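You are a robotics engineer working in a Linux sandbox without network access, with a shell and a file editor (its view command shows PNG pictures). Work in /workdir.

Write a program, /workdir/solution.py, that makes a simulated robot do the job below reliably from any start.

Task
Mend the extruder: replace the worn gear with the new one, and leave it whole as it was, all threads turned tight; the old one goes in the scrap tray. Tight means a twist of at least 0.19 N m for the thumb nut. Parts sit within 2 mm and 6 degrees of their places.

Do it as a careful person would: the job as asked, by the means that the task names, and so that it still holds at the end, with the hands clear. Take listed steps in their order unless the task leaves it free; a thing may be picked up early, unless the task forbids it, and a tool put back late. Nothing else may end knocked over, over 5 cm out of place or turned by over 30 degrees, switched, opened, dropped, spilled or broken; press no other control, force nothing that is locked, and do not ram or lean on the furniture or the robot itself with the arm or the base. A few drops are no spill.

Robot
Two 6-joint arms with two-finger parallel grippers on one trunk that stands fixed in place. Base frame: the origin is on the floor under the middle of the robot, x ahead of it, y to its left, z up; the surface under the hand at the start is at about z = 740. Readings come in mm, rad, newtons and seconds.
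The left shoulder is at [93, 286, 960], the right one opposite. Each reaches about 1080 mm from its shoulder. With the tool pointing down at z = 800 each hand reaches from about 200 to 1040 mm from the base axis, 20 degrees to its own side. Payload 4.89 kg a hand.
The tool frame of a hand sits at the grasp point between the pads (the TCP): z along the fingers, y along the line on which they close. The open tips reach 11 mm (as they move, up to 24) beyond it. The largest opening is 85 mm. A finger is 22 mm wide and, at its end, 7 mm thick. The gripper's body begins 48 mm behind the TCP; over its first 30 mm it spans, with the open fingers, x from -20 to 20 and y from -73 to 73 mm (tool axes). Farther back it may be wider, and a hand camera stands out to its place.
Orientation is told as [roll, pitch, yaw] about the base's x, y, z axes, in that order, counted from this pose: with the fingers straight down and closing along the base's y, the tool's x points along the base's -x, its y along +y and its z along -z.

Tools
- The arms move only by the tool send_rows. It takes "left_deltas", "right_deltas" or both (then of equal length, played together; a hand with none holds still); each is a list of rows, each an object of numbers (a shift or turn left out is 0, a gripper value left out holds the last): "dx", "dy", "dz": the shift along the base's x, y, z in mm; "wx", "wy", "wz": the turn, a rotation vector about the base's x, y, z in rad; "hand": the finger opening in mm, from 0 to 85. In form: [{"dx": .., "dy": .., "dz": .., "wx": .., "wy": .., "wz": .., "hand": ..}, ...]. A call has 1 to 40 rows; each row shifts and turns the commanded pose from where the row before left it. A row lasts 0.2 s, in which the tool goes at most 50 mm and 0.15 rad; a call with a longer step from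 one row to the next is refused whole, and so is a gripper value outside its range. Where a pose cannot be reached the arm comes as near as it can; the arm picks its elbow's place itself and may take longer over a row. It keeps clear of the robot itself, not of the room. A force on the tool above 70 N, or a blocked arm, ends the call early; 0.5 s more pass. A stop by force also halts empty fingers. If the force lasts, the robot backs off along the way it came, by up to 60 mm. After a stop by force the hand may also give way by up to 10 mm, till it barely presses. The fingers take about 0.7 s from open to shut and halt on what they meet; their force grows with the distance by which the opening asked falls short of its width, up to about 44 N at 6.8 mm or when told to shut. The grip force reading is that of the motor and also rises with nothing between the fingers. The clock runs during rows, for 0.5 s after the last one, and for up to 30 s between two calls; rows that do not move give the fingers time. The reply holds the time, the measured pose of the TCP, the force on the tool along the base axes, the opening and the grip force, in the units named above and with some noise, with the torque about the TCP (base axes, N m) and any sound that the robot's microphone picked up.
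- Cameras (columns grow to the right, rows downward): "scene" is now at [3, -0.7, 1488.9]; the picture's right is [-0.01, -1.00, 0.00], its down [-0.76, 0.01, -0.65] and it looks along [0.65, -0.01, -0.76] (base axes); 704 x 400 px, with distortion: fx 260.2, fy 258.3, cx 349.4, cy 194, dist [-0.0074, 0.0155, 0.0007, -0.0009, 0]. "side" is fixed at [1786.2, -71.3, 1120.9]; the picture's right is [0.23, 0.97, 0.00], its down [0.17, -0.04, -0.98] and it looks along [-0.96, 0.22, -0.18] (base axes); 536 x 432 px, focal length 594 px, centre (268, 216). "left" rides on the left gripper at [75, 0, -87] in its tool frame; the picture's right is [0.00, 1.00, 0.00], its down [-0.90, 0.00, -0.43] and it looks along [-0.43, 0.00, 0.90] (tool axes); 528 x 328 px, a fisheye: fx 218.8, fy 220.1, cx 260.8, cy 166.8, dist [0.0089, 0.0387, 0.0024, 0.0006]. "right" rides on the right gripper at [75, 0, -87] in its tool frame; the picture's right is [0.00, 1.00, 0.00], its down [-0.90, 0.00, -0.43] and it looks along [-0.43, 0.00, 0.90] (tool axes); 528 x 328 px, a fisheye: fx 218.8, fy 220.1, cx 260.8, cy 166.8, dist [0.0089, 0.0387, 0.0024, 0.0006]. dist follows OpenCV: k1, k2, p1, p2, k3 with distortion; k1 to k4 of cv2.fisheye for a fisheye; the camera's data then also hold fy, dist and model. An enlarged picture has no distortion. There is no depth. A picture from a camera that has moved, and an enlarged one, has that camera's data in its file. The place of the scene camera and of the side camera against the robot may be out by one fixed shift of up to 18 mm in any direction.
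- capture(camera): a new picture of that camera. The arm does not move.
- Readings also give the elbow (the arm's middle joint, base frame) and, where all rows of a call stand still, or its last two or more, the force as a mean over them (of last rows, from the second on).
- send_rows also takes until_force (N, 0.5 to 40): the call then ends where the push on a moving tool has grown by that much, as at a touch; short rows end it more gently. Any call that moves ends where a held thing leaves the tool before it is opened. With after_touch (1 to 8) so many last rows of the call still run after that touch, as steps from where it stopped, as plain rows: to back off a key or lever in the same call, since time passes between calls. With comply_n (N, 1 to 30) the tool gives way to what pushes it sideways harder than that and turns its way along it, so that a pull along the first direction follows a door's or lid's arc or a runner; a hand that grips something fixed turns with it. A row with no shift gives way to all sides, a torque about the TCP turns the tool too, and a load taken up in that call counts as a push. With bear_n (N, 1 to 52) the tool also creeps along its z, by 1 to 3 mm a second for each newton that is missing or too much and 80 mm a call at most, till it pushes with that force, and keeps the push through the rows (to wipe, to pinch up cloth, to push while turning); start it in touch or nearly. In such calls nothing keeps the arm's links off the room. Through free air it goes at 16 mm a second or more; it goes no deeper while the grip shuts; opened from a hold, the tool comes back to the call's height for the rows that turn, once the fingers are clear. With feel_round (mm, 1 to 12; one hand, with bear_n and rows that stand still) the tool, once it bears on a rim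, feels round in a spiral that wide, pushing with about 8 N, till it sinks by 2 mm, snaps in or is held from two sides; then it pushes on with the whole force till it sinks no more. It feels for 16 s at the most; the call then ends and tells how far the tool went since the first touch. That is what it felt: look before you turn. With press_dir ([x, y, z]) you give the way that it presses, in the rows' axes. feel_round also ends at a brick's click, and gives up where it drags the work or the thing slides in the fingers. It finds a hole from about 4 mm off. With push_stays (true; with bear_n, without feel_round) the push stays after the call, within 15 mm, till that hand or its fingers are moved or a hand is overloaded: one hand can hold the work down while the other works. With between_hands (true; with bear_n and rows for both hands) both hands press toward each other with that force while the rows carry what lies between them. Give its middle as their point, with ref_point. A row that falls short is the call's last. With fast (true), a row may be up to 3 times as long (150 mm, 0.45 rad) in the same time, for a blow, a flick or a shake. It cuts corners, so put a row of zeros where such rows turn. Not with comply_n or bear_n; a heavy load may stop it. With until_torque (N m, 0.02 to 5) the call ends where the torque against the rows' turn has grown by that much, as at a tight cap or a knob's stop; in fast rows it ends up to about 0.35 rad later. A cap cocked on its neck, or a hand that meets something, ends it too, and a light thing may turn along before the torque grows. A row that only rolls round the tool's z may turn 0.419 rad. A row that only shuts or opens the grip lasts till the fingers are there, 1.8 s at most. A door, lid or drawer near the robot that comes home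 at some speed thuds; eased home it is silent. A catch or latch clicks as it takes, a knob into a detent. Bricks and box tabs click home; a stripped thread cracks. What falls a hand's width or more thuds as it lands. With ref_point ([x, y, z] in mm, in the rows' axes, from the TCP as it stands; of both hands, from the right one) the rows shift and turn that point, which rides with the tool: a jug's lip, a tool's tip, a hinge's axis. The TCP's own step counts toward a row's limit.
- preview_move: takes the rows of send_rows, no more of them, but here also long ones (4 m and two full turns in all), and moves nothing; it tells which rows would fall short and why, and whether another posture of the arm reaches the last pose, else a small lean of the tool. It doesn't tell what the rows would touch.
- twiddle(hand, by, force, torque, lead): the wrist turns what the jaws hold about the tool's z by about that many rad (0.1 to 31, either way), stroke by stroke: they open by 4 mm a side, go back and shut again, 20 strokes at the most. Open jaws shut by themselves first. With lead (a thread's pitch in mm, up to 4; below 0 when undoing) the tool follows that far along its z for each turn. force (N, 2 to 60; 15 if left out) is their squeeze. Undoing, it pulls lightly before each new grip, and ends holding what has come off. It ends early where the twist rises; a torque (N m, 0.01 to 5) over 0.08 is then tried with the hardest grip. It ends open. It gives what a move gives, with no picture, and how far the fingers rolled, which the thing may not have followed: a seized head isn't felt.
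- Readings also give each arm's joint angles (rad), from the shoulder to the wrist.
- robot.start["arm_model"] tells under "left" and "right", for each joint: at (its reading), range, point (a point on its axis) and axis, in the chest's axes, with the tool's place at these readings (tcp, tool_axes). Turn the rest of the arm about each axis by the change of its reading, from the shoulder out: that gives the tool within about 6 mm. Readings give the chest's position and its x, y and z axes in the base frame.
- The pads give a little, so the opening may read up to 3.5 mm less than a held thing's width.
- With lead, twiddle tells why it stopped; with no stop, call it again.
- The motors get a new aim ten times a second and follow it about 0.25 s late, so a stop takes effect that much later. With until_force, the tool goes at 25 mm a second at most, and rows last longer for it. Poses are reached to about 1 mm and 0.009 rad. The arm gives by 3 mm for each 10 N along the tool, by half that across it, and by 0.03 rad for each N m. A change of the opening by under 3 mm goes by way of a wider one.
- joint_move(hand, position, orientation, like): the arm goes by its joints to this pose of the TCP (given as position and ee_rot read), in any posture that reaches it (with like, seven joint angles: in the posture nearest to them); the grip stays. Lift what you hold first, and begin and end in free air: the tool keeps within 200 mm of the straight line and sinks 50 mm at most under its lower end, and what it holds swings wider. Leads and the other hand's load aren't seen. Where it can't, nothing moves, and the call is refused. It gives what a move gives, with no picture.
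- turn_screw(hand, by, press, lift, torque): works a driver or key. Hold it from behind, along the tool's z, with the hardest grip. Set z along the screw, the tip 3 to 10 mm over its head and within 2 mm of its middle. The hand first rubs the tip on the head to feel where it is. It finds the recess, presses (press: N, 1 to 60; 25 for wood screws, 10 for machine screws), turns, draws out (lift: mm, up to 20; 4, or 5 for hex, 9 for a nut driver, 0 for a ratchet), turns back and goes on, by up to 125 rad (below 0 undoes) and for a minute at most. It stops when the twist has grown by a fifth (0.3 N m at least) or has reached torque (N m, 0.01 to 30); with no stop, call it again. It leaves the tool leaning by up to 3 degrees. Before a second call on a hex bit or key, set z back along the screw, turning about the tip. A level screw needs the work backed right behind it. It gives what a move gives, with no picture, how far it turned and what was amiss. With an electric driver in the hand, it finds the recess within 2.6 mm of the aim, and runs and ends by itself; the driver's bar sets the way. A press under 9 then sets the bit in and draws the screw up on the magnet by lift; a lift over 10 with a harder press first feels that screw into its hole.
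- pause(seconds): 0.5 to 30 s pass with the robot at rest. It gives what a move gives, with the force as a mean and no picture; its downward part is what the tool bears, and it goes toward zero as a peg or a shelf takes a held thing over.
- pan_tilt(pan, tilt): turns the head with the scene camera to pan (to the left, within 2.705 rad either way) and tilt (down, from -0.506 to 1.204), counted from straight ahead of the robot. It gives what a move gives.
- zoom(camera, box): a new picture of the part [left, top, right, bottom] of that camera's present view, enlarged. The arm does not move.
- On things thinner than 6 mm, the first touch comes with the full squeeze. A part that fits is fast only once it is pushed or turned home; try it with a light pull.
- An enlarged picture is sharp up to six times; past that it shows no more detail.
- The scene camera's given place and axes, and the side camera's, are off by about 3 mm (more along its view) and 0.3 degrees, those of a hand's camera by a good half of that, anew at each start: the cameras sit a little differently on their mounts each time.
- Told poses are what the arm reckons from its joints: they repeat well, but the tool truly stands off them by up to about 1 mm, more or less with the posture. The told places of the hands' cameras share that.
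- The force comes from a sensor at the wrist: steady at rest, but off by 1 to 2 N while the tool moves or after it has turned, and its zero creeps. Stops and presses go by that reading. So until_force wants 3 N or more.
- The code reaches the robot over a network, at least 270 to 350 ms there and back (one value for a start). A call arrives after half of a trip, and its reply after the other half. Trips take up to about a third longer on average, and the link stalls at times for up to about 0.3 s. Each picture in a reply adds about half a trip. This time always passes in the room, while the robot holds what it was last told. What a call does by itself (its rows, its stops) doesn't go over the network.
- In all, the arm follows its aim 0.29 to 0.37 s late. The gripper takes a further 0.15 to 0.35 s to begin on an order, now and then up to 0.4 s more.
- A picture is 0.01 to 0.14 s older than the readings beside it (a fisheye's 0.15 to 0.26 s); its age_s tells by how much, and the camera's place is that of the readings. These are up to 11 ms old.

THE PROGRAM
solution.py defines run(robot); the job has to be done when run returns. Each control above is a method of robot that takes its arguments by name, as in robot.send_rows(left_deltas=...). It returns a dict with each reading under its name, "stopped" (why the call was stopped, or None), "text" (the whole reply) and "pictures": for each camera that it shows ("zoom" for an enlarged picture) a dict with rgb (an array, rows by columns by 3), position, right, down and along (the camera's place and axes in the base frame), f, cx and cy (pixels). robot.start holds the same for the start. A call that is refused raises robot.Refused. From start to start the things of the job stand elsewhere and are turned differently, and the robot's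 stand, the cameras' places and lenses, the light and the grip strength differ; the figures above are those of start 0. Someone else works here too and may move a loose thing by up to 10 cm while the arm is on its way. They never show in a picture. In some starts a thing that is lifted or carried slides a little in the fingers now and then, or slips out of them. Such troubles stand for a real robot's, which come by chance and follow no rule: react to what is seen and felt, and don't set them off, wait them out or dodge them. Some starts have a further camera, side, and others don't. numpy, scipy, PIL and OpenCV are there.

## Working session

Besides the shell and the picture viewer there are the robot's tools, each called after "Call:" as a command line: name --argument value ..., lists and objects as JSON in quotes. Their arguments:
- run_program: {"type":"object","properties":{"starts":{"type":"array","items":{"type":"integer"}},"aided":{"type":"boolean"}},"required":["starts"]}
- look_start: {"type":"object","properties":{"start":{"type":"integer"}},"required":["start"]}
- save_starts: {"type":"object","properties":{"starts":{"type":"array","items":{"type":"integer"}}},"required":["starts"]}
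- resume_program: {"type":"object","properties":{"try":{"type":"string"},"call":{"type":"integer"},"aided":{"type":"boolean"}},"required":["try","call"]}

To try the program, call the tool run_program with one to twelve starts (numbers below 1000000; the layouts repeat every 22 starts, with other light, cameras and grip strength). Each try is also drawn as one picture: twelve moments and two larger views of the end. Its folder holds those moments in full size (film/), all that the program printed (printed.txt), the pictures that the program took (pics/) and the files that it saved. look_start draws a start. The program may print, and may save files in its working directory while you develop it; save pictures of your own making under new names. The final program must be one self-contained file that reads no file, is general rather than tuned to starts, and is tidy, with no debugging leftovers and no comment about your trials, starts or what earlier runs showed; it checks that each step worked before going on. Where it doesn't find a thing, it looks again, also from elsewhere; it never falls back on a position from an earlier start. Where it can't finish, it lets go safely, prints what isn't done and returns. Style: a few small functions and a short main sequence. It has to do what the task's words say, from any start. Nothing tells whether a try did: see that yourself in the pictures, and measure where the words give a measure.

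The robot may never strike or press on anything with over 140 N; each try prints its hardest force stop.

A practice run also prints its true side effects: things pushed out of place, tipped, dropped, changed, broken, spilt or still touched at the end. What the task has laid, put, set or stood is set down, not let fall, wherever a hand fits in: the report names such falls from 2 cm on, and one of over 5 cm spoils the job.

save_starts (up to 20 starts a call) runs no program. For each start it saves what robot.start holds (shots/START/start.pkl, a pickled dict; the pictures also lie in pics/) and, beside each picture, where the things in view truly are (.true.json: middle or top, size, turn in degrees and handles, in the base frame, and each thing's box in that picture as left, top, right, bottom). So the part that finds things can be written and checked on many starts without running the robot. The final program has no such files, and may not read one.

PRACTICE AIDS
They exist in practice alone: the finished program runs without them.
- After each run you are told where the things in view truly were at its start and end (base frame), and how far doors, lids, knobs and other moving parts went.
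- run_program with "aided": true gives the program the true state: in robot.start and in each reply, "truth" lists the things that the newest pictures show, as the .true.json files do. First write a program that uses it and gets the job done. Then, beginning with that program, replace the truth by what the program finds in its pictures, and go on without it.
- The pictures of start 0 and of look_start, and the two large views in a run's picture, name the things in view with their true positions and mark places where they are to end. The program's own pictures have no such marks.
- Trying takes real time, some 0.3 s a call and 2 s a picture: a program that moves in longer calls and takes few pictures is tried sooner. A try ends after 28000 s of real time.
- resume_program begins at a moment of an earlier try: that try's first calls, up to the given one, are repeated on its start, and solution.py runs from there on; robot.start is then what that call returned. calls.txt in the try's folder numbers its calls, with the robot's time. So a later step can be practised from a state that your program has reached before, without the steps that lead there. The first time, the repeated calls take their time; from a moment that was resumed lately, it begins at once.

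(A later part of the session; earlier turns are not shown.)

Call:
run_program --starts '[2411,2412,2413,2414,2415,2416,2417,2418,2419,2420,2421,2422]'

```text
start 2411: the program ran to its end; ended at 556 s after 224 calls; force stops 0; side effects: none; picture: runs/030_start2411/film.png
truly, at the start (base frame, mm): new gear middle [635.0, 276.0, 749.0], turned 178.0 degrees; extruder cover middle [831.0, 180.0, 804.0], turned 135.0 degrees; thumb nut middle [861.0, 150.0, 817.0], turned 135.0 degrees; thumb nut middle [800.0, 211.0, 817.0], turned 135.0 degrees; scrap top [691.0, 135.0, 744.0], turned -43.0 degrees; leaflet middle [595.0, -56.0, 873.0], turned 135.0 degrees; scrap tray middle [691.0, 135.0, 751.0], turned -43.0 degrees; spare part holder middle [583.0, 187.0, 750.0], turned 135.0 degrees
truly, at the end (base frame, mm): new gear middle [831.0, 180.0, 787.0], turned -131.0 degrees; extruder cover middle [831.0, 180.0, 804.0], turned 135.0 degrees; thumb nut middle [861.0, 150.0, 817.0], turned -94.0 degrees; thumb nut middle [800.0, 211.0, 817.0], turned -85.0 degrees; worn gear middle [693.0, 136.0, 753.0], turned 77.0 degrees; scrap top [691.0, 135.0, 744.0], turned -43.0 degrees; green cloth middle [487.0, -629.0, 903.0], its own corners [[723.0, -645.0, 905.0], [482.0, -403.0, 903.0], [262.0, -610.0, 905.0], [503.0, -853.0, 903.0]], 100% lying open
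far thumb nut: tight at 0.31 N m
near thumb nut: tight at 0.34 N m
The extruder is mended.

start 2412: the program ran to its end; ended at 592 s after 234 calls; force stops 0; side effects: none; picture: runs/030_start2412/film.png
truly, at the start (base frame, mm): new gear middle [619.0, 129.0, 749.0], turned -11.0 degrees; extruder cover middle [760.0, 39.0, 804.0], turned 135.0 degrees; thumb nut middle [791.0, 8.0, 817.0], turned 135.0 degrees; thumb nut middle [730.0, 69.0, 817.0], turned 135.0 degrees; worn gear middle [760.0, 39.0, 787.0], turned 135.0 degrees; scrap top [860.0, -143.0, 744.0], turned 110.0 degrees; leaflet middle [487.0, -153.0, 873.0], turned 136.0 degrees; spare part holder middle [513.0, 46.0, 750.0], turned 135.0 degrees; scrap tray middle [860.0, -143.0, 751.0], turned 110.0 degrees; contour slice middle [875.0, -331.0, 745.0], turned 135.0 degrees; contour slice middle [930.0, -276.0, 745.0], turned 135.0 degrees
truly, at the end (base frame, mm): new gear middle [760.0, 39.0, 787.0], turned 19.0 degrees; extruder cover middle [760.0, 38.0, 804.0], turned 135.0 degrees; thumb nut middle [791.0, 8.0, 817.0], turned -167.0 degrees; thumb nut middle [730.0, 69.0, 817.0], turned -80.0 degrees; worn gear middle [861.0, -143.0, 753.0], turned 63.0 degrees; scrap top [860.0, -143.0, 744.0], turned 110.0 degrees; leaflet middle [487.0, -153.0, 873.0], turned 136.0 degrees; green cloth middle [416.0, -770.0, 903.0], its own corners [[652.0, -787.0, 905.0], [411.0, -544.0, 903.0], [191.0, -751.0, 905.0], [433.0, -994.0, 903.0]], 100% lying open
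far thumb nut: tight at 0.30 N m
near thumb nut: tight at 0.34 N m
The extruder is mended.

start 2413: the program ran to its end; ended at 597 s after 230 calls; force stops 0; side effects: none; picture: runs/030_start2413/film.png
truly, at the start (base frame, mm): new gear middle [634.0, 55.0, 749.0], turned 117.0 degrees; extruder cover middle [831.0, 39.0, 804.0], turned 135.0 degrees; thumb nut middle [861.0, 8.0, 817.0], turned 135.0 degrees; thumb nut middle [800.0, 69.0, 817.0], turned 135.0 degrees; worn gear middle [831.0, 39.0, 787.0], turned 135.0 degrees; scrap top [738.0, -18.0, 744.0], turned -143.0 degrees; leaflet middle [626.0, -198.0, 873.0], turned 133.0 degrees; spare part holder middle [583.0, 46.0, 750.0], turned 135.0 degrees; scrap tray middle [738.0, -18.0, 751.0], turned -143.0 degrees
truly, at the end (base frame, mm): new gear middle [831.0, 39.0, 787.0], turned 147.0 degrees; extruder cover middle [831.0, 39.0, 804.0], turned 135.0 degrees; thumb nut middle [861.0, 8.0, 817.0], turned -26.0 degrees; thumb nut middle [800.0, 69.0, 817.0], turned -95.0 degrees; worn gear middle [738.0, -16.0, 753.0], turned 67.0 degrees; scrap top [738.0, -18.0, 744.0], turned -143.0 degrees; leaflet middle [626.0, -198.0, 873.0], turned 133.0 degrees; green cloth middle [487.0, -770.0, 903.0], its own corners [[723.0, -787.0, 905.0], [482.0, -544.0, 903.0], [262.0, -751.0, 905.0], [503.0, -994.0, 903.0]], 100% lying open
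far thumb nut: tight at 0.31 N m
near thumb nut: tight at 0.32 N m
The extruder is mended.

start 2414: the simulator could not run this start; take another

start 2415: the program ran to its end; ended at 576 s after 231 calls; force stops 0; side effects: none; picture: runs/030_start2415/film.png
truly, at the start (base frame, mm): new gear middle [589.0, -16.0, 749.0], turned 166.0 degrees; extruder cover middle [795.0, 74.0, 804.0], turned 135.0 degrees; thumb nut middle [826.0, 44.0, 817.0], turned 135.0 degrees; thumb nut middle [765.0, 105.0, 817.0], turned 135.0 degrees; worn gear middle [795.0, 74.0, 787.0], turned 135.0 degrees; scrap top [761.0, -75.0, 744.0], turned 58.0 degrees; leaflet middle [560.0, -162.0, 873.0], turned 135.0 degrees; spare part holder middle [548.0, 81.0, 750.0], turned 135.0 degrees; scrap tray middle [761.0, -75.0, 751.0], turned 58.0 degrees
truly, at the end (base frame, mm): new gear middle [796.0, 74.0, 787.0], turned -16.0 degrees; extruder cover middle [796.0, 75.0, 804.0], turned 135.0 degrees; thumb nut middle [826.0, 44.0, 817.0], turned -53.0 degrees; thumb nut middle [765.0, 105.0, 817.0], turned -83.0 degrees; worn gear middle [759.0, -74.0, 753.0], turned 64.0 degrees; scrap top [761.0, -75.0, 744.0], turned 58.0 degrees; green cloth middle [452.0, -735.0, 903.0], its own corners [[688.0, -752.0, 905.0], [446.0, -509.0, 903.0], [227.0, -716.0, 905.0], [468.0, -959.0, 903.0]], 100% lying open; leaflet middle [560.0, -162.0, 873.0], turned 135.0 degrees
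far thumb nut: tight at 0.31 N m
near thumb nut: tight at 0.33 N m
The extruder is mended.

start 2416: the program ran to its end; ended at 633 s after 248 calls; force stops 0; side effects: none; picture: runs/030_start2416/film.png
truly, at the start (base frame, mm): new gear middle [835.0, -95.0, 749.0], turned 129.0 degrees; extruder cover middle [795.0, 4.0, 804.0], turned 135.0 degrees; thumb nut middle [826.0, -27.0, 817.0], turned 135.0 degrees; thumb nut middle [765.0, 34.0, 817.0], turned 135.0 degrees; worn gear middle [795.0, 4.0, 787.0], turned 135.0 degrees; scrap top [730.0, -134.0, 744.0], turned -132.0 degrees; leaflet middle [587.0, -259.0, 873.0], turned 135.0 degrees; spare part holder middle [548.0, 11.0, 750.0], turned 135.0 degrees; scrap tray middle [730.0, -134.0, 751.0], turned -132.0 degrees; contour slice middle [911.0, -366.0, 745.0], turned 135.0 degrees
truly, at the end (base frame, mm): new gear middle [795.0, 3.0, 787.0], turned -141.0 degrees; extruder cover middle [795.0, 3.0, 804.0], turned 135.0 degrees; thumb nut middle [826.0, -27.0, 817.0], turned 10.0 degrees; thumb nut middle [765.0, 34.0, 817.0], turned -46.0 degrees; worn gear middle [729.0, -133.0, 753.0], turned 59.0 degrees; scrap top [730.0, -134.0, 744.0], turned -132.0 degrees; leaflet middle [587.0, -259.0, 873.0], turned 135.0 degrees; green cloth middle [452.0, -806.0, 903.0], its own corners [[687.0, -822.0, 905.0], [446.0, -579.0, 903.0], [227.0, -787.0, 905.0], [468.0, -1030.0, 903.0]], 100% lying open
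worn gear: stopped in row 8 (left hand): the held thing left the tool; the commanded pose is now the measured one
far thumb nut: tight at 0.27 N m
near thumb nut: tight at 0.30 N m
The extruder is mended.

start 2417: the program ran to its end; ended at 647 s after 246 calls; force stops 0; side effects: none; picture: runs/030_start2417/film.png
truly, at the start (base frame, mm): new gear middle [626.0, 99.0, 750.0], turned 10.0 degrees; extruder cover middle [831.0, 110.0, 804.0], turned 135.0 degrees; thumb nut middle [861.0, 79.0, 817.0], turned 135.0 degrees; thumb nut middle [800.0, 140.0, 817.0], turned 135.0 degrees; worn gear middle [831.0, 110.0, 787.0], turned 135.0 degrees; scrap top [934.0, 8.0, 744.0], turned -129.0 degrees; leaflet middle [592.0, -114.0, 873.0], turned 136.0 degrees; spare part holder middle [634.0, 47.0, 750.0], turned 140.0 degrees; contour slice middle [946.0, -260.0, 745.0], turned 135.0 degrees
truly, at the end (base frame, mm): new gear middle [831.0, 110.0, 787.0], turned 163.0 degrees; extruder cover middle [831.0, 109.0, 804.0], turned 135.0 degrees; thumb nut middle [861.0, 79.0, 817.0], turned -58.0 degrees; thumb nut middle [800.0, 140.0, 817.0], turned -56.0 degrees; worn gear middle [935.0, 9.0, 753.0], turned 73.0 degrees; scrap top [934.0, 8.0, 744.0], turned -129.0 degrees; green cloth middle [487.0, -699.0, 903.0], its own corners [[723.0, -716.0, 905.0], [482.0, -473.0, 903.0], [262.0, -681.0, 905.0], [503.0, -924.0, 903.0]], 100% lying open; leaflet middle [592.0, -114.0, 873.0], turned 136.0 degrees
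far thumb nut: tight at 0.30 N m
near thumb nut: tight at 0.34 N m
The extruder is mended.

start 2418: the program ran to its end; ended at 576 s after 228 calls; force stops 0; side effects: none; picture: runs/030_start2418/film.png
truly, at the start (base frame, mm): new gear middle [701.0, 128.0, 749.0], turned 135.0 degrees; extruder cover middle [831.0, 110.0, 804.0], turned 135.0 degrees; thumb nut middle [861.0, 79.0, 817.0], turned 135.0 degrees; thumb nut middle [800.0, 140.0, 817.0], turned 135.0 degrees; worn gear middle [831.0, 110.0, 787.0], turned 135.0 degrees; scrap top [828.0, -34.0, 744.0], turned 120.0 degrees; leaflet middle [578.0, -121.0, 873.0], turned 135.0 degrees; scrap tray middle [828.0, -34.0, 751.0], turned 120.0 degrees; spare part holder middle [583.0, 117.0, 750.0], turned 135.0 degrees
truly, at the end (base frame, mm): new gear middle [831.0, 109.0, 787.0], turned -165.0 degrees; extruder cover middle [831.0, 109.0, 804.0], turned 135.0 degrees; thumb nut middle [861.0, 79.0, 817.0], turned -72.0 degrees; thumb nut middle [800.0, 140.0, 817.0], turned -79.0 degrees; worn gear middle [830.0, -33.0, 753.0], turned 68.0 degrees; scrap top [828.0, -34.0, 744.0], turned 120.0 degrees; green cloth middle [487.0, -699.0, 903.0], its own corners [[723.0, -716.0, 905.0], [482.0, -473.0, 903.0], [262.0, -681.0, 905.0], [503.0, -924.0, 903.0]], 100% lying open; leaflet middle [578.0, -121.0, 873.0], turned 135.0 degrees
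far thumb nut: tight at 0.32 N m
near thumb nut: tight at 0.34 N m
The extruder is mended.

start 2419: the program ran to its end; ended at 597 s after 231 calls; force stops 0; side effects: none; picture: runs/030_start2419/film.png
truly, at the start (base frame, mm): new gear middle [858.0, 275.0, 749.0], turned 52.0 degrees; extruder cover middle [902.0, 180.0, 804.0], turned 135.0 degrees; thumb nut middle [932.0, 150.0, 817.0], turned 135.0 degrees; thumb nut middle [871.0, 211.0, 817.0], turned 135.0 degrees; worn gear middle [902.0, 180.0, 787.0], turned 135.0 degrees; scrap top [851.0, 70.0, 744.0], turned 46.0 degrees; leaflet middle [722.0, -111.0, 873.0], turned 133.0 degrees; spare part holder middle [654.0, 187.0, 750.0], turned 135.0 degrees
truly, at the end (base frame, mm): new gear middle [901.0, 180.0, 787.0], turned 132.0 degrees; extruder cover middle [902.0, 180.0, 804.0], turned 135.0 degrees; thumb nut middle [932.0, 150.0, 817.0], turned -80.0 degrees; thumb nut middle [871.0, 211.0, 817.0], turned -95.0 degrees; worn gear middle [852.0, 71.0, 753.0], turned 75.0 degrees; scrap top [851.0, 70.0, 744.0], turned 46.0 degrees; green cloth middle [558.0, -629.0, 903.0], its own corners [[794.0, -645.0, 905.0], [553.0, -403.0, 903.0], [333.0, -610.0, 905.0], [574.0, -853.0, 903.0]], 100% lying open
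far thumb nut: tight at 0.37 N m
near thumb nut: tight at 0.32 N m
The extruder is mended.

start 2420: the program ran to its end; ended at 610 s after 236 calls; force stops 0; side effects: none; picture: runs/030_start2420/film.png
truly, at the start (base frame, mm): new gear middle [501.0, 188.0, 749.0], turned -66.0 degrees; extruder cover middle [795.0, 145.0, 804.0], turned 135.0 degrees; thumb nut middle [826.0, 115.0, 817.0], turned 135.0 degrees; thumb nut middle [765.0, 175.0, 817.0], turned 135.0 degrees; worn gear middle [795.0, 145.0, 787.0], turned 135.0 degrees; scrap top [715.0, 43.0, 744.0], turned 33.0 degrees; leaflet middle [537.0, -56.0, 873.0], turned 137.0 degrees; scrap tray middle [715.0, 43.0, 751.0], turned 33.0 degrees; spare part holder middle [548.0, 152.0, 750.0], turned 135.0 degrees
truly, at the end (base frame, mm): new gear middle [796.0, 145.0, 787.0], turned 24.0 degrees; extruder cover middle [796.0, 145.0, 804.0], turned 135.0 degrees; thumb nut middle [826.0, 115.0, 817.0], turned -36.0 degrees; thumb nut middle [765.0, 175.0, 817.0], turned -43.0 degrees; worn gear middle [715.0, 44.0, 753.0], turned 70.0 degrees; scrap top [715.0, 43.0, 744.0], turned 33.0 degrees; green cloth middle [452.0, -664.0, 903.0], its own corners [[688.0, -681.0, 905.0], [446.0, -438.0, 903.0], [227.0, -645.0, 905.0], [468.0, -888.0, 903.0]], 100% lying open
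cover: it is no longer where it was
far thumb nut: tight at 0.32 N m
near thumb nut: tight at 0.32 N m
The extruder is mended.

start 2421: the program ran to its end; ended at 583 s after 230 calls; force stops 0; side effects: none; picture: runs/030_start2421/film.png
truly, at the start (base frame, mm): new gear middle [704.0, -11.0, 749.0], turned 80.0 degrees; extruder cover middle [831.0, 39.0, 804.0], turned 135.0 degrees; thumb nut middle [861.0, 8.0, 817.0], turned 135.0 degrees; thumb nut middle [800.0, 69.0, 817.0], turned 135.0 degrees; worn gear middle [831.0, 39.0, 787.0], turned 135.0 degrees; scrap top [869.0, -144.0, 744.0], turned 125.0 degrees; leaflet middle [615.0, -212.0, 873.0], turned 134.0 degrees; spare part holder middle [583.0, 46.0, 750.0], turned 135.0 degrees
truly, at the end (base frame, mm): new gear middle [831.0, 39.0, 787.0], turned 109.0 degrees; extruder cover middle [831.0, 39.0, 804.0], turned 135.0 degrees; thumb nut middle [861.0, 8.0, 817.0], turned -81.0 degrees; thumb nut middle [800.0, 69.0, 817.0], turned -74.0 degrees; worn gear middle [877.0, -143.0, 753.0], turned 57.0 degrees; scrap top [869.0, -145.0, 744.0], turned 125.0 degrees; leaflet middle [615.0, -212.0, 873.0], turned 134.0 degrees; green cloth middle [487.0, -770.0, 903.0], its own corners [[723.0, -787.0, 905.0], [482.0, -544.0, 903.0], [262.0, -751.0, 905.0], [503.0, -994.0, 903.0]], 100% lying open
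far thumb nut: tight at 0.30 N m
near thumb nut: tight at 0.33 N m
The extruder is mended.

start 2422: the program ran to its end; ended at 604 s after 228 calls; force stops 0; side effects: none; picture: runs/030_start2422/film.png
truly, at the start (base frame, mm): new gear middle [737.0, 68.0, 749.0], turned -15.0 degrees; extruder cover middle [866.0, 145.0, 804.0], turned 135.0 degrees; thumb nut middle [897.0, 115.0, 817.0], turned 135.0 degrees; thumb nut middle [836.0, 175.0, 817.0], turned 135.0 degrees; worn gear middle [866.0, 145.0, 787.0], turned 135.0 degrees; scrap top [921.0, -73.0, 744.0], turned 109.0 degrees; leaflet middle [684.0, -146.0, 873.0], turned 135.0 degrees; spare part holder middle [619.0, 152.0, 750.0], turned 135.0 degrees; green cloth middle [522.0, -664.0, 903.0], its own corners [[758.0, -681.0, 905.0], [517.0, -438.0, 903.0], [297.0, -645.0, 905.0], [539.0, -888.0, 903.0]], 100% lying open
truly, at the end (base frame, mm): new gear middle [866.0, 145.0, 787.0], turned 65.0 degrees; extruder cover middle [866.0, 145.0, 804.0], turned 135.0 degrees; thumb nut middle [897.0, 115.0, 817.0], turned -144.0 degrees; thumb nut middle [836.0, 175.0, 817.0], turned -151.0 degrees; worn gear middle [922.0, -74.0, 753.0], turned 68.0 degrees; scrap top [921.0, -73.0, 744.0], turned 109.0 degrees; green cloth middle [522.0, -664.0, 903.0], its own corners [[758.0, -681.0, 905.0], [517.0, -438.0, 903.0], [297.0, -645.0, 905.0], [539.0, -888.0, 903.0]], 100% lying open
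far thumb nut: tight at 0.35 N m
near thumb nut: tight at 0.30 N m
The extruder is mended.
```

```bash
cd /workdir && sed -n 520,960p solution.py
```

```text
                break
        stopped = self.reply["stopped"]
        error = self.measured() - self.aim
        if stopped or not tied:
            sure = bool(stopped) | (np.abs(error) > [0.85] * 3 + [0.012] * 3)
            self.aim += np.where(sure, 1, 0.35) * error
        if stopped and not ("until_force" in options and "force on the tool" in stopped):
            raise Mishap(stopped)
        if not stopped and np.abs(error[:3]).max() > 8:
            raise FellShort("the arm fell short of its aim")
        return bool(stopped)

    def travel(self, aim):
        """Go to the aim, over the top of everything on the bench, resting at each corner."""
        stops = [self.aim]
        if apart(aim, self.aim) > 8 or np.abs(aim - self.aim)[3:].max() > 0.1:
            ends = [self.aim, not_leaning_back(self.aim), not_leaning_back(aim), aim]
            lifted = raised(self.aim, np.clip(TRAVEL - self.aim[2], 0, 25))
            for stop in [lifted, *map(self.overhead, ends)]:
                if differ(stop, stops[-1]) and differ(stop, aim):
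                    stops.append(stop)
        way = []
        for start, end in zip(stops, [*stops[1:], aim]):
            beyond = filter(self.too_far, np.linspace(start, end, 12)[1:-1])
            way += [*map(self.drawn_in, beyond), end, end, end]
        self.move(*way)

    def hover(self, point, twist=0.0, height=TRAVEL):
        """Go over the point, or as near as there is room, leaning no more than needed."""
        aims = [np.r_[point[:2], height, self.bearing(point) + twist, lean, 0] for lean in LEANS]
        aim = self.drawn_in(next(filter(self.reaches, aims), aims[-1 if twist == 0 else 0]))
        aim[:2] -= self.trespass(aim) * self.station[:2, 1]
        with suppress(FellShort):
            self.travel(self.drawn_in(aim))

    def retire(self):
        """Go straight up, and then out to the arm's own side."""
        rest = np.r_[at_height(self.base + [420, 0, 0], BENCH + 380), 0, 0, 0]
        self.move(self.overhead(self.aim), self.overhead(self.aim, rest[2]))
        self.travel(rest)

    def holds(self):
        """Whether the load is still between the fingers."""
        if self.load is not None:
            self.move(opening=self.opening)
            if self.read("grip_width") < self.opening + 2:
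                self.load = None
        return self.load is not None

    def capture(self):
        picture = self.robot.capture(camera=self.side)["pictures"][self.side]
        return picture | carried(self.camera, self.pose)

    def look(self, point, radius):
        place = carried(self.camera, self.pose)
        view = self.robot.start["pictures"][self.side] | place
        return enlarge(self.robot, self.side, view, point, radius) | place

    def feel_in(self):
        """Feel round for the pin or hole under the held part, and press the part down."""
        self.send([{}] * 3, bear_n=10, feel_round=4)
        self.aim = self.measured()


# ---------------------------------------------------------------- finding things

FAINT_MATCH, GOOD_MATCH, SURE_MATCH = 0.4, 0.5, 0.72
# Tilts (degrees) at which a thing may lie, each with the doubt that a match at it deserves.
PROPPED = {20: 0.1, 160: 0.1, 45: 0.1, 135: 0.1}
TILTS = {NUT: {0: 0, 180: 0, 90: 0} | PROPPED, GEAR: {0: 0, 180: 0, 90: 0, 104: 0} | PROPPED,
         COVER: {0: 0, 12: 0.05, 28: 0.1}, TRAY: {0: 0}}
FACINGS = (0.0, 1.3, 2.6, -1.3)
LOOSE = (3, 3, 6, 0.05, 0.05, 0.2)
RESTING = (3, 3, 0, 0, 0, 0.2)
SINKING = (0, 0, 3, 0, 0, 0)


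@dataclass(eq=False)
class Part:
    name: str
    shape: Shape
    colour: tuple
    width: float = 0.0          # between the fingers
    depth: float = 0.0          # of the finger tips below its top
    turns: tuple = ALL_ROUND    # of the hand against the seat, where the fingers have room
    seat: np.ndarray = None     # its pose in the extruder
    pose: np.ndarray = None     # where it was last seen or left
    tight: bool = False
    blocked: tuple = ()         # aims at which the hand has just failed to grip it

    def over_seat(self, within=4.0):
        return self.seat is not None and apart(self.pose[:, 3], self.seat[:, 3]) < within

    def seated(self):
        return self.over_seat(1.5) and abs(self.pose[2, 3] - self.seat[2, 3]) < 1 and self.upright()

    def upright(self):
        return self.pose[2, 2] > 0.7

    def lying(self):
        return abs(self.pose[2, 2]) <= 0.7

    def on_deck(self):
        return self.shape is GEAR and self.pose[2, 3] > self.seat[2, 3] - 8 and not self.over_seat()


class Job:
    """The working hand and what is known of the things on the bench."""

    def __init__(self, robot):
        self.robot = robot
        self.hand = self.extruder = None
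        self.head_error = np.zeros(3)
        across = (-np.pi / 2, np.pi / 2)
        self.nuts = [Part(f"{which} thumb nut", NUT, STEEL, 25.8, 11) for which in ("near", "far")]
        self.cover = Part("cover", COVER, ORANGE, 38, 9.5, (0, np.pi))
        self.worn_gear = Part("worn gear", GEAR, DARK, 16, 6.5, across)
        self.new_gear = Part("new gear", GEAR, BRASS, 16, 6.5, across)
        self.tray = Part("scrap tray", TRAY, RED)
        self.parts = [*self.nuts, self.cover, self.worn_gear, self.new_gear]


def find_extruder(job):
    """Look about with the head for the orange cover with its two nuts."""
    level = BENCH - EXTRUDER.foot
    for pan in (0.0, 0.5, -0.5):
        job.robot.pan_tilt(pan=pan, tilt=0.75)
        view = job.robot.capture(camera="scene")["pictures"]["scene"]
        patches = Plan(view, [700, 0, level], 550).patches(ORANGE, COVER.area)
        likeliest = sorted(patches, key=lambda patch: -patch[1])[:5]
        fits = [match(enlarge(job.robot, "scene", view, place, 100), CLOSED,
                      attitudes(CLOSED, place + CLOSED.foot * UP), 30, RESTING)
                for place, bench in likeliest if bench > 0.25]
        for pose, quality in sorted(fits, key=lambda fit: -fit[1])[:1]:
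            if quality > GOOD_MATCH:
                job.extruder = pose
                return
    raise Unfinished("the extruder was not found")


def find_station(job):
    """The extruder's place on the bench, turned so that y points to where most of the bench is."""
    station = pose_of(at_height(job.extruder[:, 3], BENCH), heading(job.extruder[:, 0]))
    plan = Plan(overview(job), station[:3, 3], 400)
    edges = np.percentile(to_local(station, plan.grid[plan.bench > 0])[:, 1], [1, 99])
    return station if edges.sum() > 0 else station @ pose_of([0, 0, 0], np.pi)


def choose_hand(job):
    """The left hand works if it reaches the extruder; the other one gets out of the way."""
    station, middle = find_station(job), job.extruder[:3, 3]
    hands = [Hand(job.robot, side, station) for side in ("left", "right")]
    if not hands[0].reaches(np.r_[middle + 40 * UP, hands[0].bearing(middle), 0, 0]):
        hands.reverse()
    job.hand = hands[0]
    hands[1].retire()


def measure(hand, shape, pose, reach, freedom, turns=(0,)):
    """Look closely at a fixed thing, again if need be, and return its pose."""
    for _ in range(3):
        picture = hand.look(pose[:3, 3], shape.radius + reach)
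        poses = [nudged(pose, [0, 0, 0, 0, 0, turn]) for turn in turns]
        found, quality = match(picture, shape, poses, reach, freedom)
        if quality > GOOD_MATCH:
            return found
        hand.hover(hand.aim, 0.7 * (hand.aim[3] - hand.bearing(hand.aim)) + 0.4)
    raise Unfinished("the hand's camera does not make out the extruder")


def measure_seats(job, reach, freedom):
    """Measure the closed extruder from above, and note where each part belongs."""
    job.hand.hover(job.extruder[:3, 3], height=TRAVEL + reach)
    seen = measure(job.hand, CLOSED, job.extruder, reach, freedom, np.arange(-4, 5) * 0.04)
    pose = pose_of(at_height(seen[:, 3], job.extruder[2, 3]), heading(seen[:, 0]))
    if pose[:3, 0] @ (pose[:3, 3] - job.hand.base) < 0:
        pose = pose @ pose_of([0, 0, 0], np.pi)
    job.head_error += job.extruder[:3, 3] - pose[:3, 3]
    job.extruder, job.hand.station[:2, 3] = pose, pose[:2, 3]
    places = [(x, 0, 12.5) for x in STUDS] + [(0, 0, 0), (0, 0, -17.5), (0, 0, -17.5)]
    for part, place in zip(job.parts, places):
        part.seat = part.pose = pose @ pose_of(place)
    job.new_gear.pose = None


def calibrate_camera(job):
    """Look at one nut from several sides: what turns with the hand is the camera's error."""
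    hand, seat = job.hand, job.nuts[0].seat
    terms, sightings = [], []
    for twist in (-2.1, 2.1, 0.0):
        hand.hover(seat[:3, 3], twist)
        sightings.append(measure(hand, NUT, seat, 12, LOOSE)[:3, 3] - seat[:3, 3])
        terms.append(np.c_[hand.pose[:3, :3], np.eye(3, 2)])
    errors = np.linalg.lstsq(np.vstack(terms), np.hstack(sightings), rcond=None)[0]
    hand.camera["position"] -= errors[:3]


def levels_under(job, part, point):
    """The heights of the surfaces on which the part could rest at a point."""
    if part is job.tray:
        return [BENCH]
    if in_tray(job, point):
        return [BENCH + 4]
    spot = to_local(job.extruder, point)
    levels = [job.extruder[2, 3] + top for _, half_x, half_y, _, _, top in EXTRUDER.prisms[:3]
              if abs(spot[0]) < half_x and abs(spot[1]) < half_y]
    if apart(point, part.seat[:, 3]) < 6:
        levels.append(part.seat[2, 3] + part.shape.foot)
    return levels or [BENCH]


def in_tray(job, point):
    tray = job.tray.pose
    return tray is not None and (np.abs(to_local(tray, point)) < [48, 36, 12]).all()


def best_fit(job, part, picture, ground, reach):
    """The quality and pose of what looks most like the part within reach of a point."""
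    best = -np.inf, None
    for tilt, doubt in TILTS[part.shape].items():
        poses = attitudes(part.shape, ground, tilt)
        pose, quality = match(picture, part.shape, poses, reach, LOOSE)
        quality += colour_credit(job, part, picture, pose) + place_credit(job, part, pose[:3, 3])
        best = max(best, (quality - doubt, pose), key=lambda fit: fit[0])
        if best[0] > SURE_MATCH and (tilt >= 90 or not part.shape.round):
            break
    return best


def recognise(job, part, ground, reach):
    """Look for the part within reach of a point of the ground. Notes its pose if it is there."""
    picture = job.hand.look(ground - part.shape.foot * UP, part.shape.radius + reach)
    quality, pose = best_fit(job, part, picture, ground, reach)
    if quality < GOOD_MATCH:
        return False
    pose = settled(job, part, picture, pose)
    if not part.shape.round and part.pose is not None and pose[:3, 0] @ part.pose[:3, 0] < 0:
        pose = pose @ pose_of([0, 0, 0], np.pi)
    part.pose = pose
    return True


def colour_credit(job, part, picture, pose):
    """What the colours under a match add to its quality, or take from it."""
    pixels = project(picture, to_base(pose, 0.85 * part.shape.points))
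    red, green, blue = sample(picture["rgb"], pixels[None])[0].T.astype(float)
    if not part.shape.round:
        return 0 if np.mean(red > 1.45 * green) > 0.3 else -1
    if np.mean(green > 1.3 * red + 10) > 0.45:
        return -1
    if part.shape is NUT:
        return -0.06
    brass = blue < 0.55 * green - 4
    dull = ~brass & (green < 110) & (red < 1.6 * green + 5) & (blue < green)
    own, other = (brass, dull) if part is job.new_gear else (dull, brass)
    return 0.2 * own.mean() - 0.16 if own.mean() > other.mean() else -1


def place_credit(job, part, point):
    """What the place of a match takes from its quality: the part is not inside the extruder or
    its twin, and is in doubt where one grip after another has failed."""
    twins = [other.pose[:, 3] for other in job.parts
             if other is not part and other.shape is part.shape and other.pose is not None]
    in_body = BODY.contains(to_local(job.extruder, point), 2)
    if in_body or any(apart(point, twin) < 10 for twin in twins):
        return -1
    return -0.08 * (sum(apart(point, aim) < part.shape.radius for aim in part.blocked) > 3)


def settled(job, part, picture, pose):
    """A part that seems to rest squarely on a known surface is fitted again as doing so."""
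    shape, axis = part.shape, pose[:3, 2]
    tilt = np.arccos(np.clip(axis[2], -1, 1))
    square = round(tilt / (np.pi / 2)) * np.pi / 2
    resting = pose_of(pose[:3, 3], heading(axis if square else pose[:3, 0]), square)
    gap = min((shape.lowest(resting) - z for z in levels_under(job, part, pose[:3, 3])), key=abs)
    distance = np.linalg.norm(pose[:3, 3] - picture["position"])
    if abs(gap) > 0.035 * distance or abs(tilt - square) > 0.15:
        return pose
    resting[:3, 3] = along_sight(picture, pose[:3, 3], pose[2, 3] - gap)
    return refine(picture, shape, resting, RESTING)[0]


def ground_of(part):
    return at_height(part.pose[:, 3], part.shape.lowest(part.pose))


def overview(job):
    picture = job.robot.capture(camera="scene")["pictures"]["scene"]
    return picture | {"position": picture["position"] - job.head_error}


def by_colour(job, part, picture, near):
    """The likeliest points of the bench at which the part's colour shows in the picture."""
    station = job.hand.station
    middle = to_base(station, 1.3 * part.shape.top * UP)
    patches = Plan(picture, middle, 460).patches(part.colour, part.shape.area)
    places = [(apart(place, near) / 800 - bench, *place[:2]) for place, bench in patches
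              if to_local(station, place)[1] < FREE_DEPTH + 80
              and (apart(place, middle) < (430 if bench > 0.4 else 120) or in_tray(job, place))]
    return [np.array([x, y, BENCH]) for _, x, y in sorted(places)[:3]]


def by_outline(job, part, near, twist):
    """Look over the bench square by square, and yield the points where the part seems to be."""
    hand = job.hand
    squares = level_grid(at_height(near, BENCH), 500, 100).reshape(-1, 3)
    for square in sorted(squares, key=lambda square: apart(square, near)):
        if (np.abs(to_local(hand.station, square) - [0, 35, 0]) < [400, 235, 1]).all():
            hand.hover(square, twist, SURVEY)
            picture = hand.look(square, part.shape.radius + 60)
            quality, pose = best_fit(job, part, picture, square, 55)
            if quality > FAINT_MATCH:
                yield at_height(pose[:, 3], BENCH)


def on_extruder(job, part):
    """The points of the extruder's top on which a part that was handled may have landed."""
    if part.seat is None or part.pose is None:
        return []
    top = COVER.top if part is job.cover or job.cover.seated() else BODY.top
    return [to_base(part.seat, part.shape.foot * UP),
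            *to_base(job.extruder, [(x, 0, top) for x in (*STUDS, 0)])]


def likely_places(job, part):
    """Points of the ground where the part may be, from where it was to anywhere on the bench."""
    known = [] if part.pose is None else [ground_of(part)]
    near = (known + [job.hand.station[:3, 3]])[0]
    yield from known
    yield from by_colour(job, part, overview(job), near)
    for twist in FACINGS:
        job.hand.hover(near, twist, SURVEY)
        yield from by_colour(job, part, job.hand.capture(), near)
        yield from known + on_extruder(job, part)
    for twist in FACINGS[::2]:
        yield from by_outline(job, part, near, twist)


def locate(job, part):
    """Bring the hand over the part, wherever it now is, and measure how it lies."""
    hand, visited = job.hand, []
    for ground in likely_places(job, part):
        visits = sum(apart(ground, place) < 20 for place in visited)
        visited.append(ground)
        if visits < 3:
            if (visits or apart(hand.aim, ground) > 25 or hand.aim[2] > TRAVEL + 50
                    or abs(hand.aim[4]) > 0.55):
                hand.hover(ground, (0.0, 1.5, -1.5)[visits])
            elif hand.aim[2] < TRAVEL - 5:
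                hand.travel(hand.overhead(hand.aim))
            if recognise(job, part, ground, 45 if part is job.tray else 32):
                return
    raise Unfinished(f"the {part.name} was not found")


def clear_spot(job, room):
    """A point of bare bench near the extruder, in easy reach and with room around it."""
    hand, middle = job.hand, job.hand.station[:3, 3]
    for _ in range(2):
        plan = Plan(overview(job), middle, 380)
        free = (plan.bench * (to_local(hand.station, plan.grid)[..., 1] < FREE_DEPTH)
                * ~EXTRUDER.contains(to_local(job.extruder, plan.grid), 15))
        for part in job.parts:
            if part.pose is not None:
                free[apart(plan.grid.T, part.pose[:, 3]).T < 15] = 0
        away, out = (apart(plan.grid.T, point).T for point in (middle, hand.base))
        rooms = cv2.distanceTransform(free, cv2.DIST_L2, 5) * plan.CELL * (out < 885)
        merit = np.minimum(rooms, room + 35) - 0.2 * away - np.maximum(np.abs(out - 650) - 190, 0)
        if rooms.max() > room:
            return plan.grid.reshape(-1, 3)[np.where(rooms > room, merit, -np.inf).argmax()]
        hand.hover(middle)
    raise Mishap("no clear spot shows on the bench")


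# ---------------------------------------------------------------- handling things

CLEAR = 20.0
PITCH = 1.0
THREAD_TURNS = 6
TIGHT = 0.19


def workable(hand, aim):
    return hand.reaches(aim) and hand.reaches(raised(aim, CLEAR))


def easiest(job, aims, cost=lambda aim: 0):
    """The cheapest of the aims that the hand can reach and rise from."""
    for aim in sorted(aims, key=lambda aim: job.hand.effort(aim) + cost(aim)):
        if workable(job.hand, aim):
            return aim
    raise Mishap("it is out of reach")


def crowding(job, aim, opening, plan=None):
    """How near the hand comes to the extruder, and to anything else that the plan shows."""
    points = to_base(pose_at(aim), hand_points(opening))
    local = to_local(job.extruder, points)
    cost = sum(weight * EXTRUDER.contains(local, margin).sum()
               for margin, weight in ((0, 1.0), (1.5, 0.7), (3, 0.25), (9, 0.1)))
    if plan is not None:
        taken = plan.taken(points)
        cost += 3 * taken[:12].mean() + taken[12:].mean()
    return cost


def snagging(job, aim, width, opening):
    """How near the fingers come to the deck's fittings and the tray's rim as they close."""
    deck = pose_of(job.extruder[:3, 3], heading(job.hand.station[:, 0]))
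    points = to_base(deck, FITTING_POINTS)
    if job.tray.pose is not None:
        points = np.r_[points, to_base(job.tray.pose, TRAY.points)]
    x, y, z = to_local(pose_at(aim), points).T
    depths = [11 + 0.28 * np.clip(z, 0, 32) - np.abs(x), z + 23.5,
              np.abs(y) - width / 2, opening / 2 + 14 + 0.3 * z - np.abs(y)]
    return 2 * max(np.min(depths, 0).max() + 2.5, 0)


def out_of_sight(job, aim, part):
    """Whether the extruder's body stands between the hand's camera and the part."""
    sight = np.linspace(part.pose[:3, 3], to_base(pose_at(aim), job.hand.camera["position"]))
    return BODY.contains(to_local(job.extruder, sight)).any()


def placing_aims(hand, load, place, yaws):
    """The aims at which a load held in that pose stands upright with its middle at the place."""
    axis = load[:3, 2]
    lean = [-np.arcsin(axis[0]), np.arctan2(axis[1], axis[2])]
    return [np.r_[place - to_base(pose_of([0, 0, 0], yaw, *lean), load[:3, 3]),
                  hand.wound(place, yaw), lean] for yaw in yaws]


def seating_aims(hand, part, load):
    yaw = heading(part.seat[:, 0]) - (0 if part.shape.round else heading(load[:, 0]))
    turns = part.turns if part.shape.round else [0]
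    aims = placing_aims(hand, load, part.seat[:3, 3], yaw + np.array(turns))
    return [aim for aim in aims if workable(hand, aim)]


def closing_line(yaw):
```

```bash
cd /workdir && sed -n 960,1362p solution.py
```

```text
def closing_line(yaw):
    return np.array([-np.sin(yaw), np.cos(yaw), 0])


def by_the_ends(part, yaw):
    return abs(part.pose[:3, 2] @ closing_line(yaw)) > 0.75


def grip_height(part, yaw):
    """How far above the part's middle the finger tips go."""
    if not part.lying():
        return part.shape.top - part.depth
    if part.on_deck():
        return 2 if by_the_ends(part, yaw) else -3
    return -5


def grip_aim(hand, part, yaw, lean, shift):
    """Where the hand grips the part, whose middle then lies that far along the hand's x."""
    middle = part.pose[:3, 3]
    if not part.shape.round:
        yaw += wrap(heading(part.pose[:, 0]) - yaw, np.pi)
    x, y, tips = to_base(pose_of(middle, yaw), [-shift, 0, grip_height(part, yaw)])
    z = tips + 23.5 * np.cos(lean) + 11 * abs(np.sin(lean))
    return np.array([x, y, z, hand.wound(middle, yaw), lean, 0])


def grip_choices(part):
    """The yaws, leans and shifts that suit the way the part lies."""
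    if part.lying():
        shift = 13 + part.shape.foot
        return heading(-part.pose[:, 2]) + np.arange(24) * np.pi / 12, LEANS, [shift, -shift, 0, 8]
    lengthwise = heading(part.seat[:, 0])
    if not part.upright():
        return lengthwise + np.array(ALL_ROUND), [-0.45, 0], [0, 4]
    if part.over_seat():
        return lengthwise + np.array(part.turns), LEANS, [0]
    if part.shape.round:
        return lengthwise + np.array(ALL_ROUND), LEANS, [0, -4, 4]
    return heading(part.pose[:, 0]) + np.array([0, np.pi]), LEANS, [0, -15, 15, -30, 30]


def grip_width(part, yaw):
    if part.upright():
        return part.width
    return part.shape.top - part.shape.foot if by_the_ends(part, yaw) else 2 * part.shape.radius


def extent(part, yaw):
    return np.ptp(to_base(part.pose, part.shape.points) @ closing_line(yaw))


def skew(part, yaw):
    """How much wider a lying part is for being gripped askew."""
    return extent(part, yaw) - grip_width(part, yaw) if part.lying() else 0.0


def grip_opening(part, yaw):
    return extent(part, yaw) + 7 if part.lying() or part.on_deck() else grip_width(part, yaw) + 13


def tips_up(load):
    """Whether a part held in that pose comes nearer to upright as the hand leans over."""
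    x, y, _ = load[:3, 2]
    return x < -0.35 and abs(y) < 0.35


def grip_cost(job, part, plan, grip, usual_shift):
    """What speaks against a grip: effort, lack of room or sight, and failures of grips like it."""
    yaw, lean, shift = grip
    aim = grip_aim(job.hand, part, *grip)
    width, opening = grip_width(part, yaw), grip_opening(part, yaw)
    cost = (job.hand.effort(aim) + 3 * out_of_sight(job, aim, part)
            + 0.08 * abs(shift - usual_shift - 7 * abs(lean)) + 0.4 * skew(part, yaw))
    if not part.upright() and not tips_up(np.linalg.inv(pose_at(aim)) @ part.pose):
        cost += 2.5
    if not part.over_seat():
        cost += snagging(job, aim, width, opening)
    if plan is not None:
        cost += crowding(job, aim, opening, plan)
    return cost + sum(4 * np.cos(aim[3] - old[3])**8 / (1 + (apart(aim, old) / 12)**2)
                      for old in part.blocked)


def choose_grip(job, part):
    """The yaw, lean and shift with most room from which the part can also go to its seat."""
    hand = job.hand
    up_on_extruder = part.over_seat() or part.on_deck()
    plan = None if up_on_extruder else Plan(hand.capture(), ground_of(part) + 5 * UP, 200)
    yaws, leans, shifts = grip_choices(part)
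    grips = product(yaws, leans, shifts)
    for grip in sorted(grips, key=lambda grip: grip_cost(job, part, plan, grip, shifts[0])):
        aim = grip_aim(hand, part, *grip)
        load = np.linalg.inv(pose_at(aim)) @ part.pose
        if workable(hand, aim) and (not part.upright()
                                    or 3 * len(seating_aims(hand, part, load)) >= len(part.turns)):
            return grip
    raise Mishap("it is out of reach")


def squeeze(hand, width, by, *aims, tied=True, slack=0.0):
    """Ask the fingers for that much less than the width, and go on to the aims."""
    hand.move(*aims, opening=width - by, tied=tied)
    if not -2.5 <= hand.read("grip_width") - width <= 2.5 + slack:
        raise Mishap("the fingers did not close on it")


def grasp(job, part):
    """Grip the part, after a last look from just above it."""
    hand = job.hand
    grip = choose_grip(job, part)
    before, in_place = part.pose, part.seated()
    aim = grip_aim(hand, part, *grip)
    part.blocked += (aim,)
    hand.move(opening=grip_opening(part, grip[0]))
    hand.travel(raised(aim, CLEAR + 5 * part.lying()))
    if not recognise(job, part, ground_of(part), 8) or part.pose[:3, 2] @ before[:3, 2] < 0.95:
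        raise Mishap("it is no longer where it was")
    if in_place and part.seated():
        part.seat = nudged(part.seat, np.r_[part.pose[:3, 3] - part.seat[:3, 3], 0, 0, 0])
    aim = grip_aim(hand, part, *grip)
    if apart(aim, hand.aim) > 0.4:
        hand.move(raised(aim, hand.aim[2] - aim[2]))
    if hand.move(aim, step=3, until_force=6):
        if hand.aim[2] > aim[2] + 3:
            raise Mishap("the fingers met something beside it")
        hand.move(raised(hand.aim, 1))
    squeeze(hand, grip_width(part, grip[0]), 8, tied=part.over_seat(), slack=skew(part, grip[0]))
    part.blocked = ()
    hand.load, hand.gripped_at = np.linalg.inv(hand.pose) @ part.pose, aim
    hand.load[1, 3] = 0


def release(job, part):
    """Let go of the part and rise from it."""
    hand = job.hand
    part.pose, hand.load = hand.pose @ hand.load, None
    hand.move(opening=hand.read("grip_width") + 12)
    hand.move(raised(hand.aim, CLEAR), step=10)


def check_load(hand, part):
    """Look at the held part, and note how far it has sunk in the fingers."""
    expected = hand.pose @ hand.load
    picture = hand.look(expected[:3, 3], part.shape.radius + 10)
    poses = [nudged(expected, [0, 0, -sunk, 0, 0, 0]) for sunk in range(11)]
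    pose, quality = match(picture, part.shape, poses, 3, LOOSE)
    tilted = pose[:3, 2] @ expected[:3, 2] < np.cos(0.1)
    if quality < GOOD_MATCH or tilted or apart(pose[:, 3], expected[:, 3]) > 2.5:
        raise Mishap("it has shifted in the fingers")
    hand.load = np.linalg.inv(hand.pose) @ match(picture, part.shape, poses, 0, SINKING)[0]


def set_down(job, part, aim):
    """Lower the held part from above the aim until it rests, and let go."""
    hand = job.hand
    hand.travel(raised(aim, 14))
    if not hand.move(raised(aim, -12), step=2, until_force=4):
        raise Mishap("nothing bears it there")
    release(job, part)


def park(job, part):
    """Stand the held part on a clear spot of the bench."""
    hand = job.hand
    place = clear_spot(job, part.shape.radius + 10) - part.shape.foot * UP
    aims = placing_aims(hand, hand.load, place, ALL_ROUND)
    set_down(job, part, easiest(job, aims, lambda aim: crowding(job, aim, part.width + 12)))


def tip_up(job, part):
    """Set the held part down with the hand leaning far over, so that it makes a quarter turn."""
    hand, lean = job.hand, 1.0
    place = clear_spot(job, 40)
    height = BENCH - part.shape.lowest(pose_of([0, 0, 0], 0, lean) @ hand.load)
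    aims = [np.r_[place[:2], height, hand.wound(place, yaw), lean, 0] for yaw in ALL_ROUND]
    set_down(job, part, easiest(job, aims, lambda aim: crowding(job, aim, 40)
                                - apart(to_base(pose_at(aim), 242 * UP), job.extruder[:, 3]) / 100))


def lay_down(job, part):
    """Lay the held part on a clear spot, where it can be gripped the right way round."""
    hand, lean = job.hand, job.hand.gripped_at[4]
    place = clear_spot(job, 40)
    height = BENCH - part.shape.lowest(pose_of([0, 0, 0], 0, lean) @ hand.load)
    set_down(job, part, np.r_[place[:2], height, hand.bearing(place) + np.pi / 4, lean, 0])


def put_back(job, part):
    set_down(job, part, job.hand.gripped_at)


def put_aside(job, part):
    """Set the held part down on the bench, upright or a step nearer to it."""
    axis = job.hand.load[:3, 2]
    if axis[2] > 0.7:
        park(job, part)
    elif min(axis[0], axis[2]) < -0.6 and abs(axis[1]) < 0.35:
        tip_up(job, part)
    else:
        lay_down(job, part)


def insert(job, part, above=0.0):
    """Lower the held part over its studs or shaft, to at most that far above its seat."""
    hand = job.hand
    hand.travel(raised(easiest(job, seating_aims(hand, part, hand.load)), CLEAR + 6))
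    check_load(hand, part)
    aim = easiest(job, seating_aims(hand, part, hand.load))
    hand.move(raised(aim, hand.aim[2] - aim[2]))
    hand.move(raised(aim, -2), step=2, until_force=5)
    if hand.aim[2] > aim[2] + above + 2.5:
        hand.feel_in()
    if hand.aim[2] > aim[2] + above + 2.5:
        raise Mishap("it does not go down into its place")
    return aim


def spin(hand, nut, seated, turns, force):
    """Turn the gripped nut along its thread, stroke by stroke; turns over 0 undo it. seated is
    the hand's aim with the nut right down."""
    def aim_at(yaw, lift):
        lift = np.clip(lift, 0.3, PITCH * THREAD_TURNS + 0.3)
        return np.r_[raised(seated, lift)[:3], yaw, seated[4:]]

    yaws = hand.bearing(seated) + np.sign(turns) * np.linspace(-2.9, 2.9, 59)
    yaws = [yaw for yaw in yaws if hand.reaches(raised(aim_at(yaw, 0), 10))]
    yaw, lift, left = hand.aim[3], hand.aim[2] - seated[2], 2 * np.pi * turns
    while abs(left) > 0.05:
        if np.sign(turns) * (yaws[-1] - yaw) < 0.1:
            yaw = yaws[0]
            hand.move(aim_at(yaw, lift), opening=nut.width + 9)
        stroke = min(yaws[-1] - yaw, left, key=abs)
        yaw, lift, left = yaw + stroke, lift + PITCH * stroke / (2 * np.pi), left - stroke
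        squeeze(hand, nut.width, force, aim_at(yaw, lift))


def unscrew(hand, nut):
    """Turn the gripped nut until a light pull lifts it."""
    lift = nut.pose[2, 3] - nut.seat[2, 3]
    seated = raised(hand.aim, -lift)
    for turns in (max(THREAD_TURNS + 0.3 - lift / PITCH, 1), 1, 1, 1):
        spin(hand, nut, seated, turns, 8)
        aim = hand.aim.copy()
        if not hand.move(raised(aim, 4), step=1, tied=True, until_force=5):
            return
        hand.move(aim, tied=True)
    raise Mishap("it does not come off its stud")


def wrench(hand, nut, seated):
    """Turn the nut on in small steps with the hardest grip. Returns the twist that it bore."""
    aim = np.r_[seated[:3], hand.bearing(seated) + 0.5, seated[4:]]
    hand.move(aim, opening=nut.width + 9, rests=3)
    idle = peak = hand.read("moment")[2]
    squeeze(hand, nut.width, 12)
    for _ in range(10):
        aim[3] -= 0.1
        hand.move(aim, tied=True)
        peak = max(peak, hand.read("moment")[2])
        if peak - idle > TIGHT + 0.1:
            break
    hand.move(hand.aim, opening=nut.width + 9, rests=3)
    return peak - max(idle, hand.read("moment")[2])


def screw_on(hand, nut, seated):
    """Run the gripped nut down with a light grip, then turn it tight."""
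    turns = (hand.aim[2] - seated[2]) / PITCH + 0.8
    for _ in range(4):
        spin(hand, nut, seated, -turns, 3.3)
        twist = wrench(hand, nut, seated)
        nut.tight = twist > TIGHT + 0.04
        if nut.tight:
            print(f"{nut.name}: tight at {twist:.2f} N m")
            return
        turns = 1.5 if twist < TIGHT / 2 else 0
    raise Mishap("it does not turn tight")


# ---------------------------------------------------------------- the steps

def take_off(job, part):
    """Take a nut or the cover off the extruder and put it aside. Returns whether that is done."""
    if not EXTRUDER.contains(to_local(job.extruder, at_height(part.pose[:, 3], BENCH + 20)), 15):
        return True
    grasp(job, part)
    if part.shape is NUT and part.over_seat():
        unscrew(job.hand, part)
    put_aside(job, part)
    return False


def tray_aim(job, part):
    """The aim at which the held part rests in the middle of the tray."""
    hand, middle = job.hand, job.tray.pose[:3, 3]
    aims = []
    for twist, lean in [(0, lean) for lean in LEANS] + [(2.8, 0.75), (2.8, 0.95)]:
        held = pose_of([0, 0, 0], hand.bearing(middle) + twist, lean) @ hand.load
        aims.append(np.r_[middle[:2] - held[:2, 3], BENCH + 4 - part.shape.lowest(held),
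                          hand.bearing(middle) + twist, lean, 0])
    return easiest(job, aims, lambda aim: crowding(job, aim, part.width + 12))


def scrap(job, part):
    """Put the part into the scrap tray. Returns whether it is there."""
    tray = job.tray
    locate(job, tray)
    if in_tray(job, part.pose[:3, 3]):
        return True
    locate(job, part)
    grasp(job, part)
    locate(job, tray)
    aim, middle = tray_aim(job, part), tray.pose[:3, 3]
    job.hand.travel(raised(aim, 40))
    if not recognise(job, tray, ground_of(tray), 10) or apart(tray.pose[:, 3], middle) > 12:
        raise Mishap("the tray is no longer where it was")
    set_down(job, part, aim)
    return False


def check_on(job, part):
    """Make sure that a scrapped part is still in the tray. Returns whether it is."""
    return scrap(job, part)


def put_on(job, part):
    """Bring the part to its seat; a nut is screwed tight. Returns whether that is done."""
    hand, is_nut = job.hand, part.shape is NUT
    if part.seated() and part.tight == is_nut:
        return True
    grasp(job, part)
    if not part.upright():
        put_aside(job, part)
        return False
    if is_nut and part.over_seat():
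        screw_on(hand, part, easiest(job, seating_aims(hand, part, hand.load)))
    elif is_nut:
        screw_on(hand, part, insert(job, part, PITCH * THREAD_TURNS))
    else:
        insert(job, part)
    release(job, part)
    return False


def on_thread(hand, part):
    offset = to_local(part.seat, (hand.pose @ hand.load)[:3, 3])
    return part.shape is NUT and (np.abs(offset) < [4, 4, 9]).all()


def free_hand(job, part):
    """After a mishap: leave a nut on its thread, set down whatever else is held, and rise."""
    hand = job.hand
    for way in (put_aside, put_aside, put_back, release):
        with suppress(Mishap, job.robot.Refused):
            if hand.holds():
                (release if on_thread(hand, part) else way)(job, part)
            hand.move(opening=hand.read("grip_width") + 8)
            hand.travel(hand.overhead(hand.aim))
            hand.move(opening=50)
            return
    raise Unfinished("the hand does not come free")


def see_to(job, step, part):
    """Look at the part and work on it, until the step reports that it is done."""
    for _ in range(24):
        try:
            locate(job, part)
            if step(job, part):
                return
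        except (Mishap, job.robot.Refused) as mishap:
            print(f"{part.name}: {mishap}")
            free_hand(job, part)
        except Unfinished:
            free_hand(job, part)
            raise
    raise Unfinished("a step went wrong too often")


def run(robot):
    job = Job(robot)
    near_nut, far_nut, cover, worn_gear, new_gear = job.parts
    steps = [(take_off, near_nut), (take_off, far_nut), (take_off, cover), (scrap, worn_gear),
             (put_on, new_gear), (put_on, cover), (put_on, far_nut), (put_on, near_nut),
             (check_on, worn_gear)]
    try:
        find_extruder(job)
        choose_hand(job)
        measure_seats(job, 40, LOOSE)
        calibrate_camera(job)
        measure_seats(job, 8, RESTING)
        while steps:
            see_to(job, *steps[0])
            steps.pop(0)
        print("The extruder is mended.")
    except (Unfinished, Mishap, robot.Refused) as reason:
        print(f"Stopped, because {reason}.")
        for step, part in steps:
            print(f"Not done: {step.__name__.replace('_', ' ')} the {part.name}")
    if job.hand:
        with suppress(Mishap, robot.Refused):
            job.hand.retire()
```

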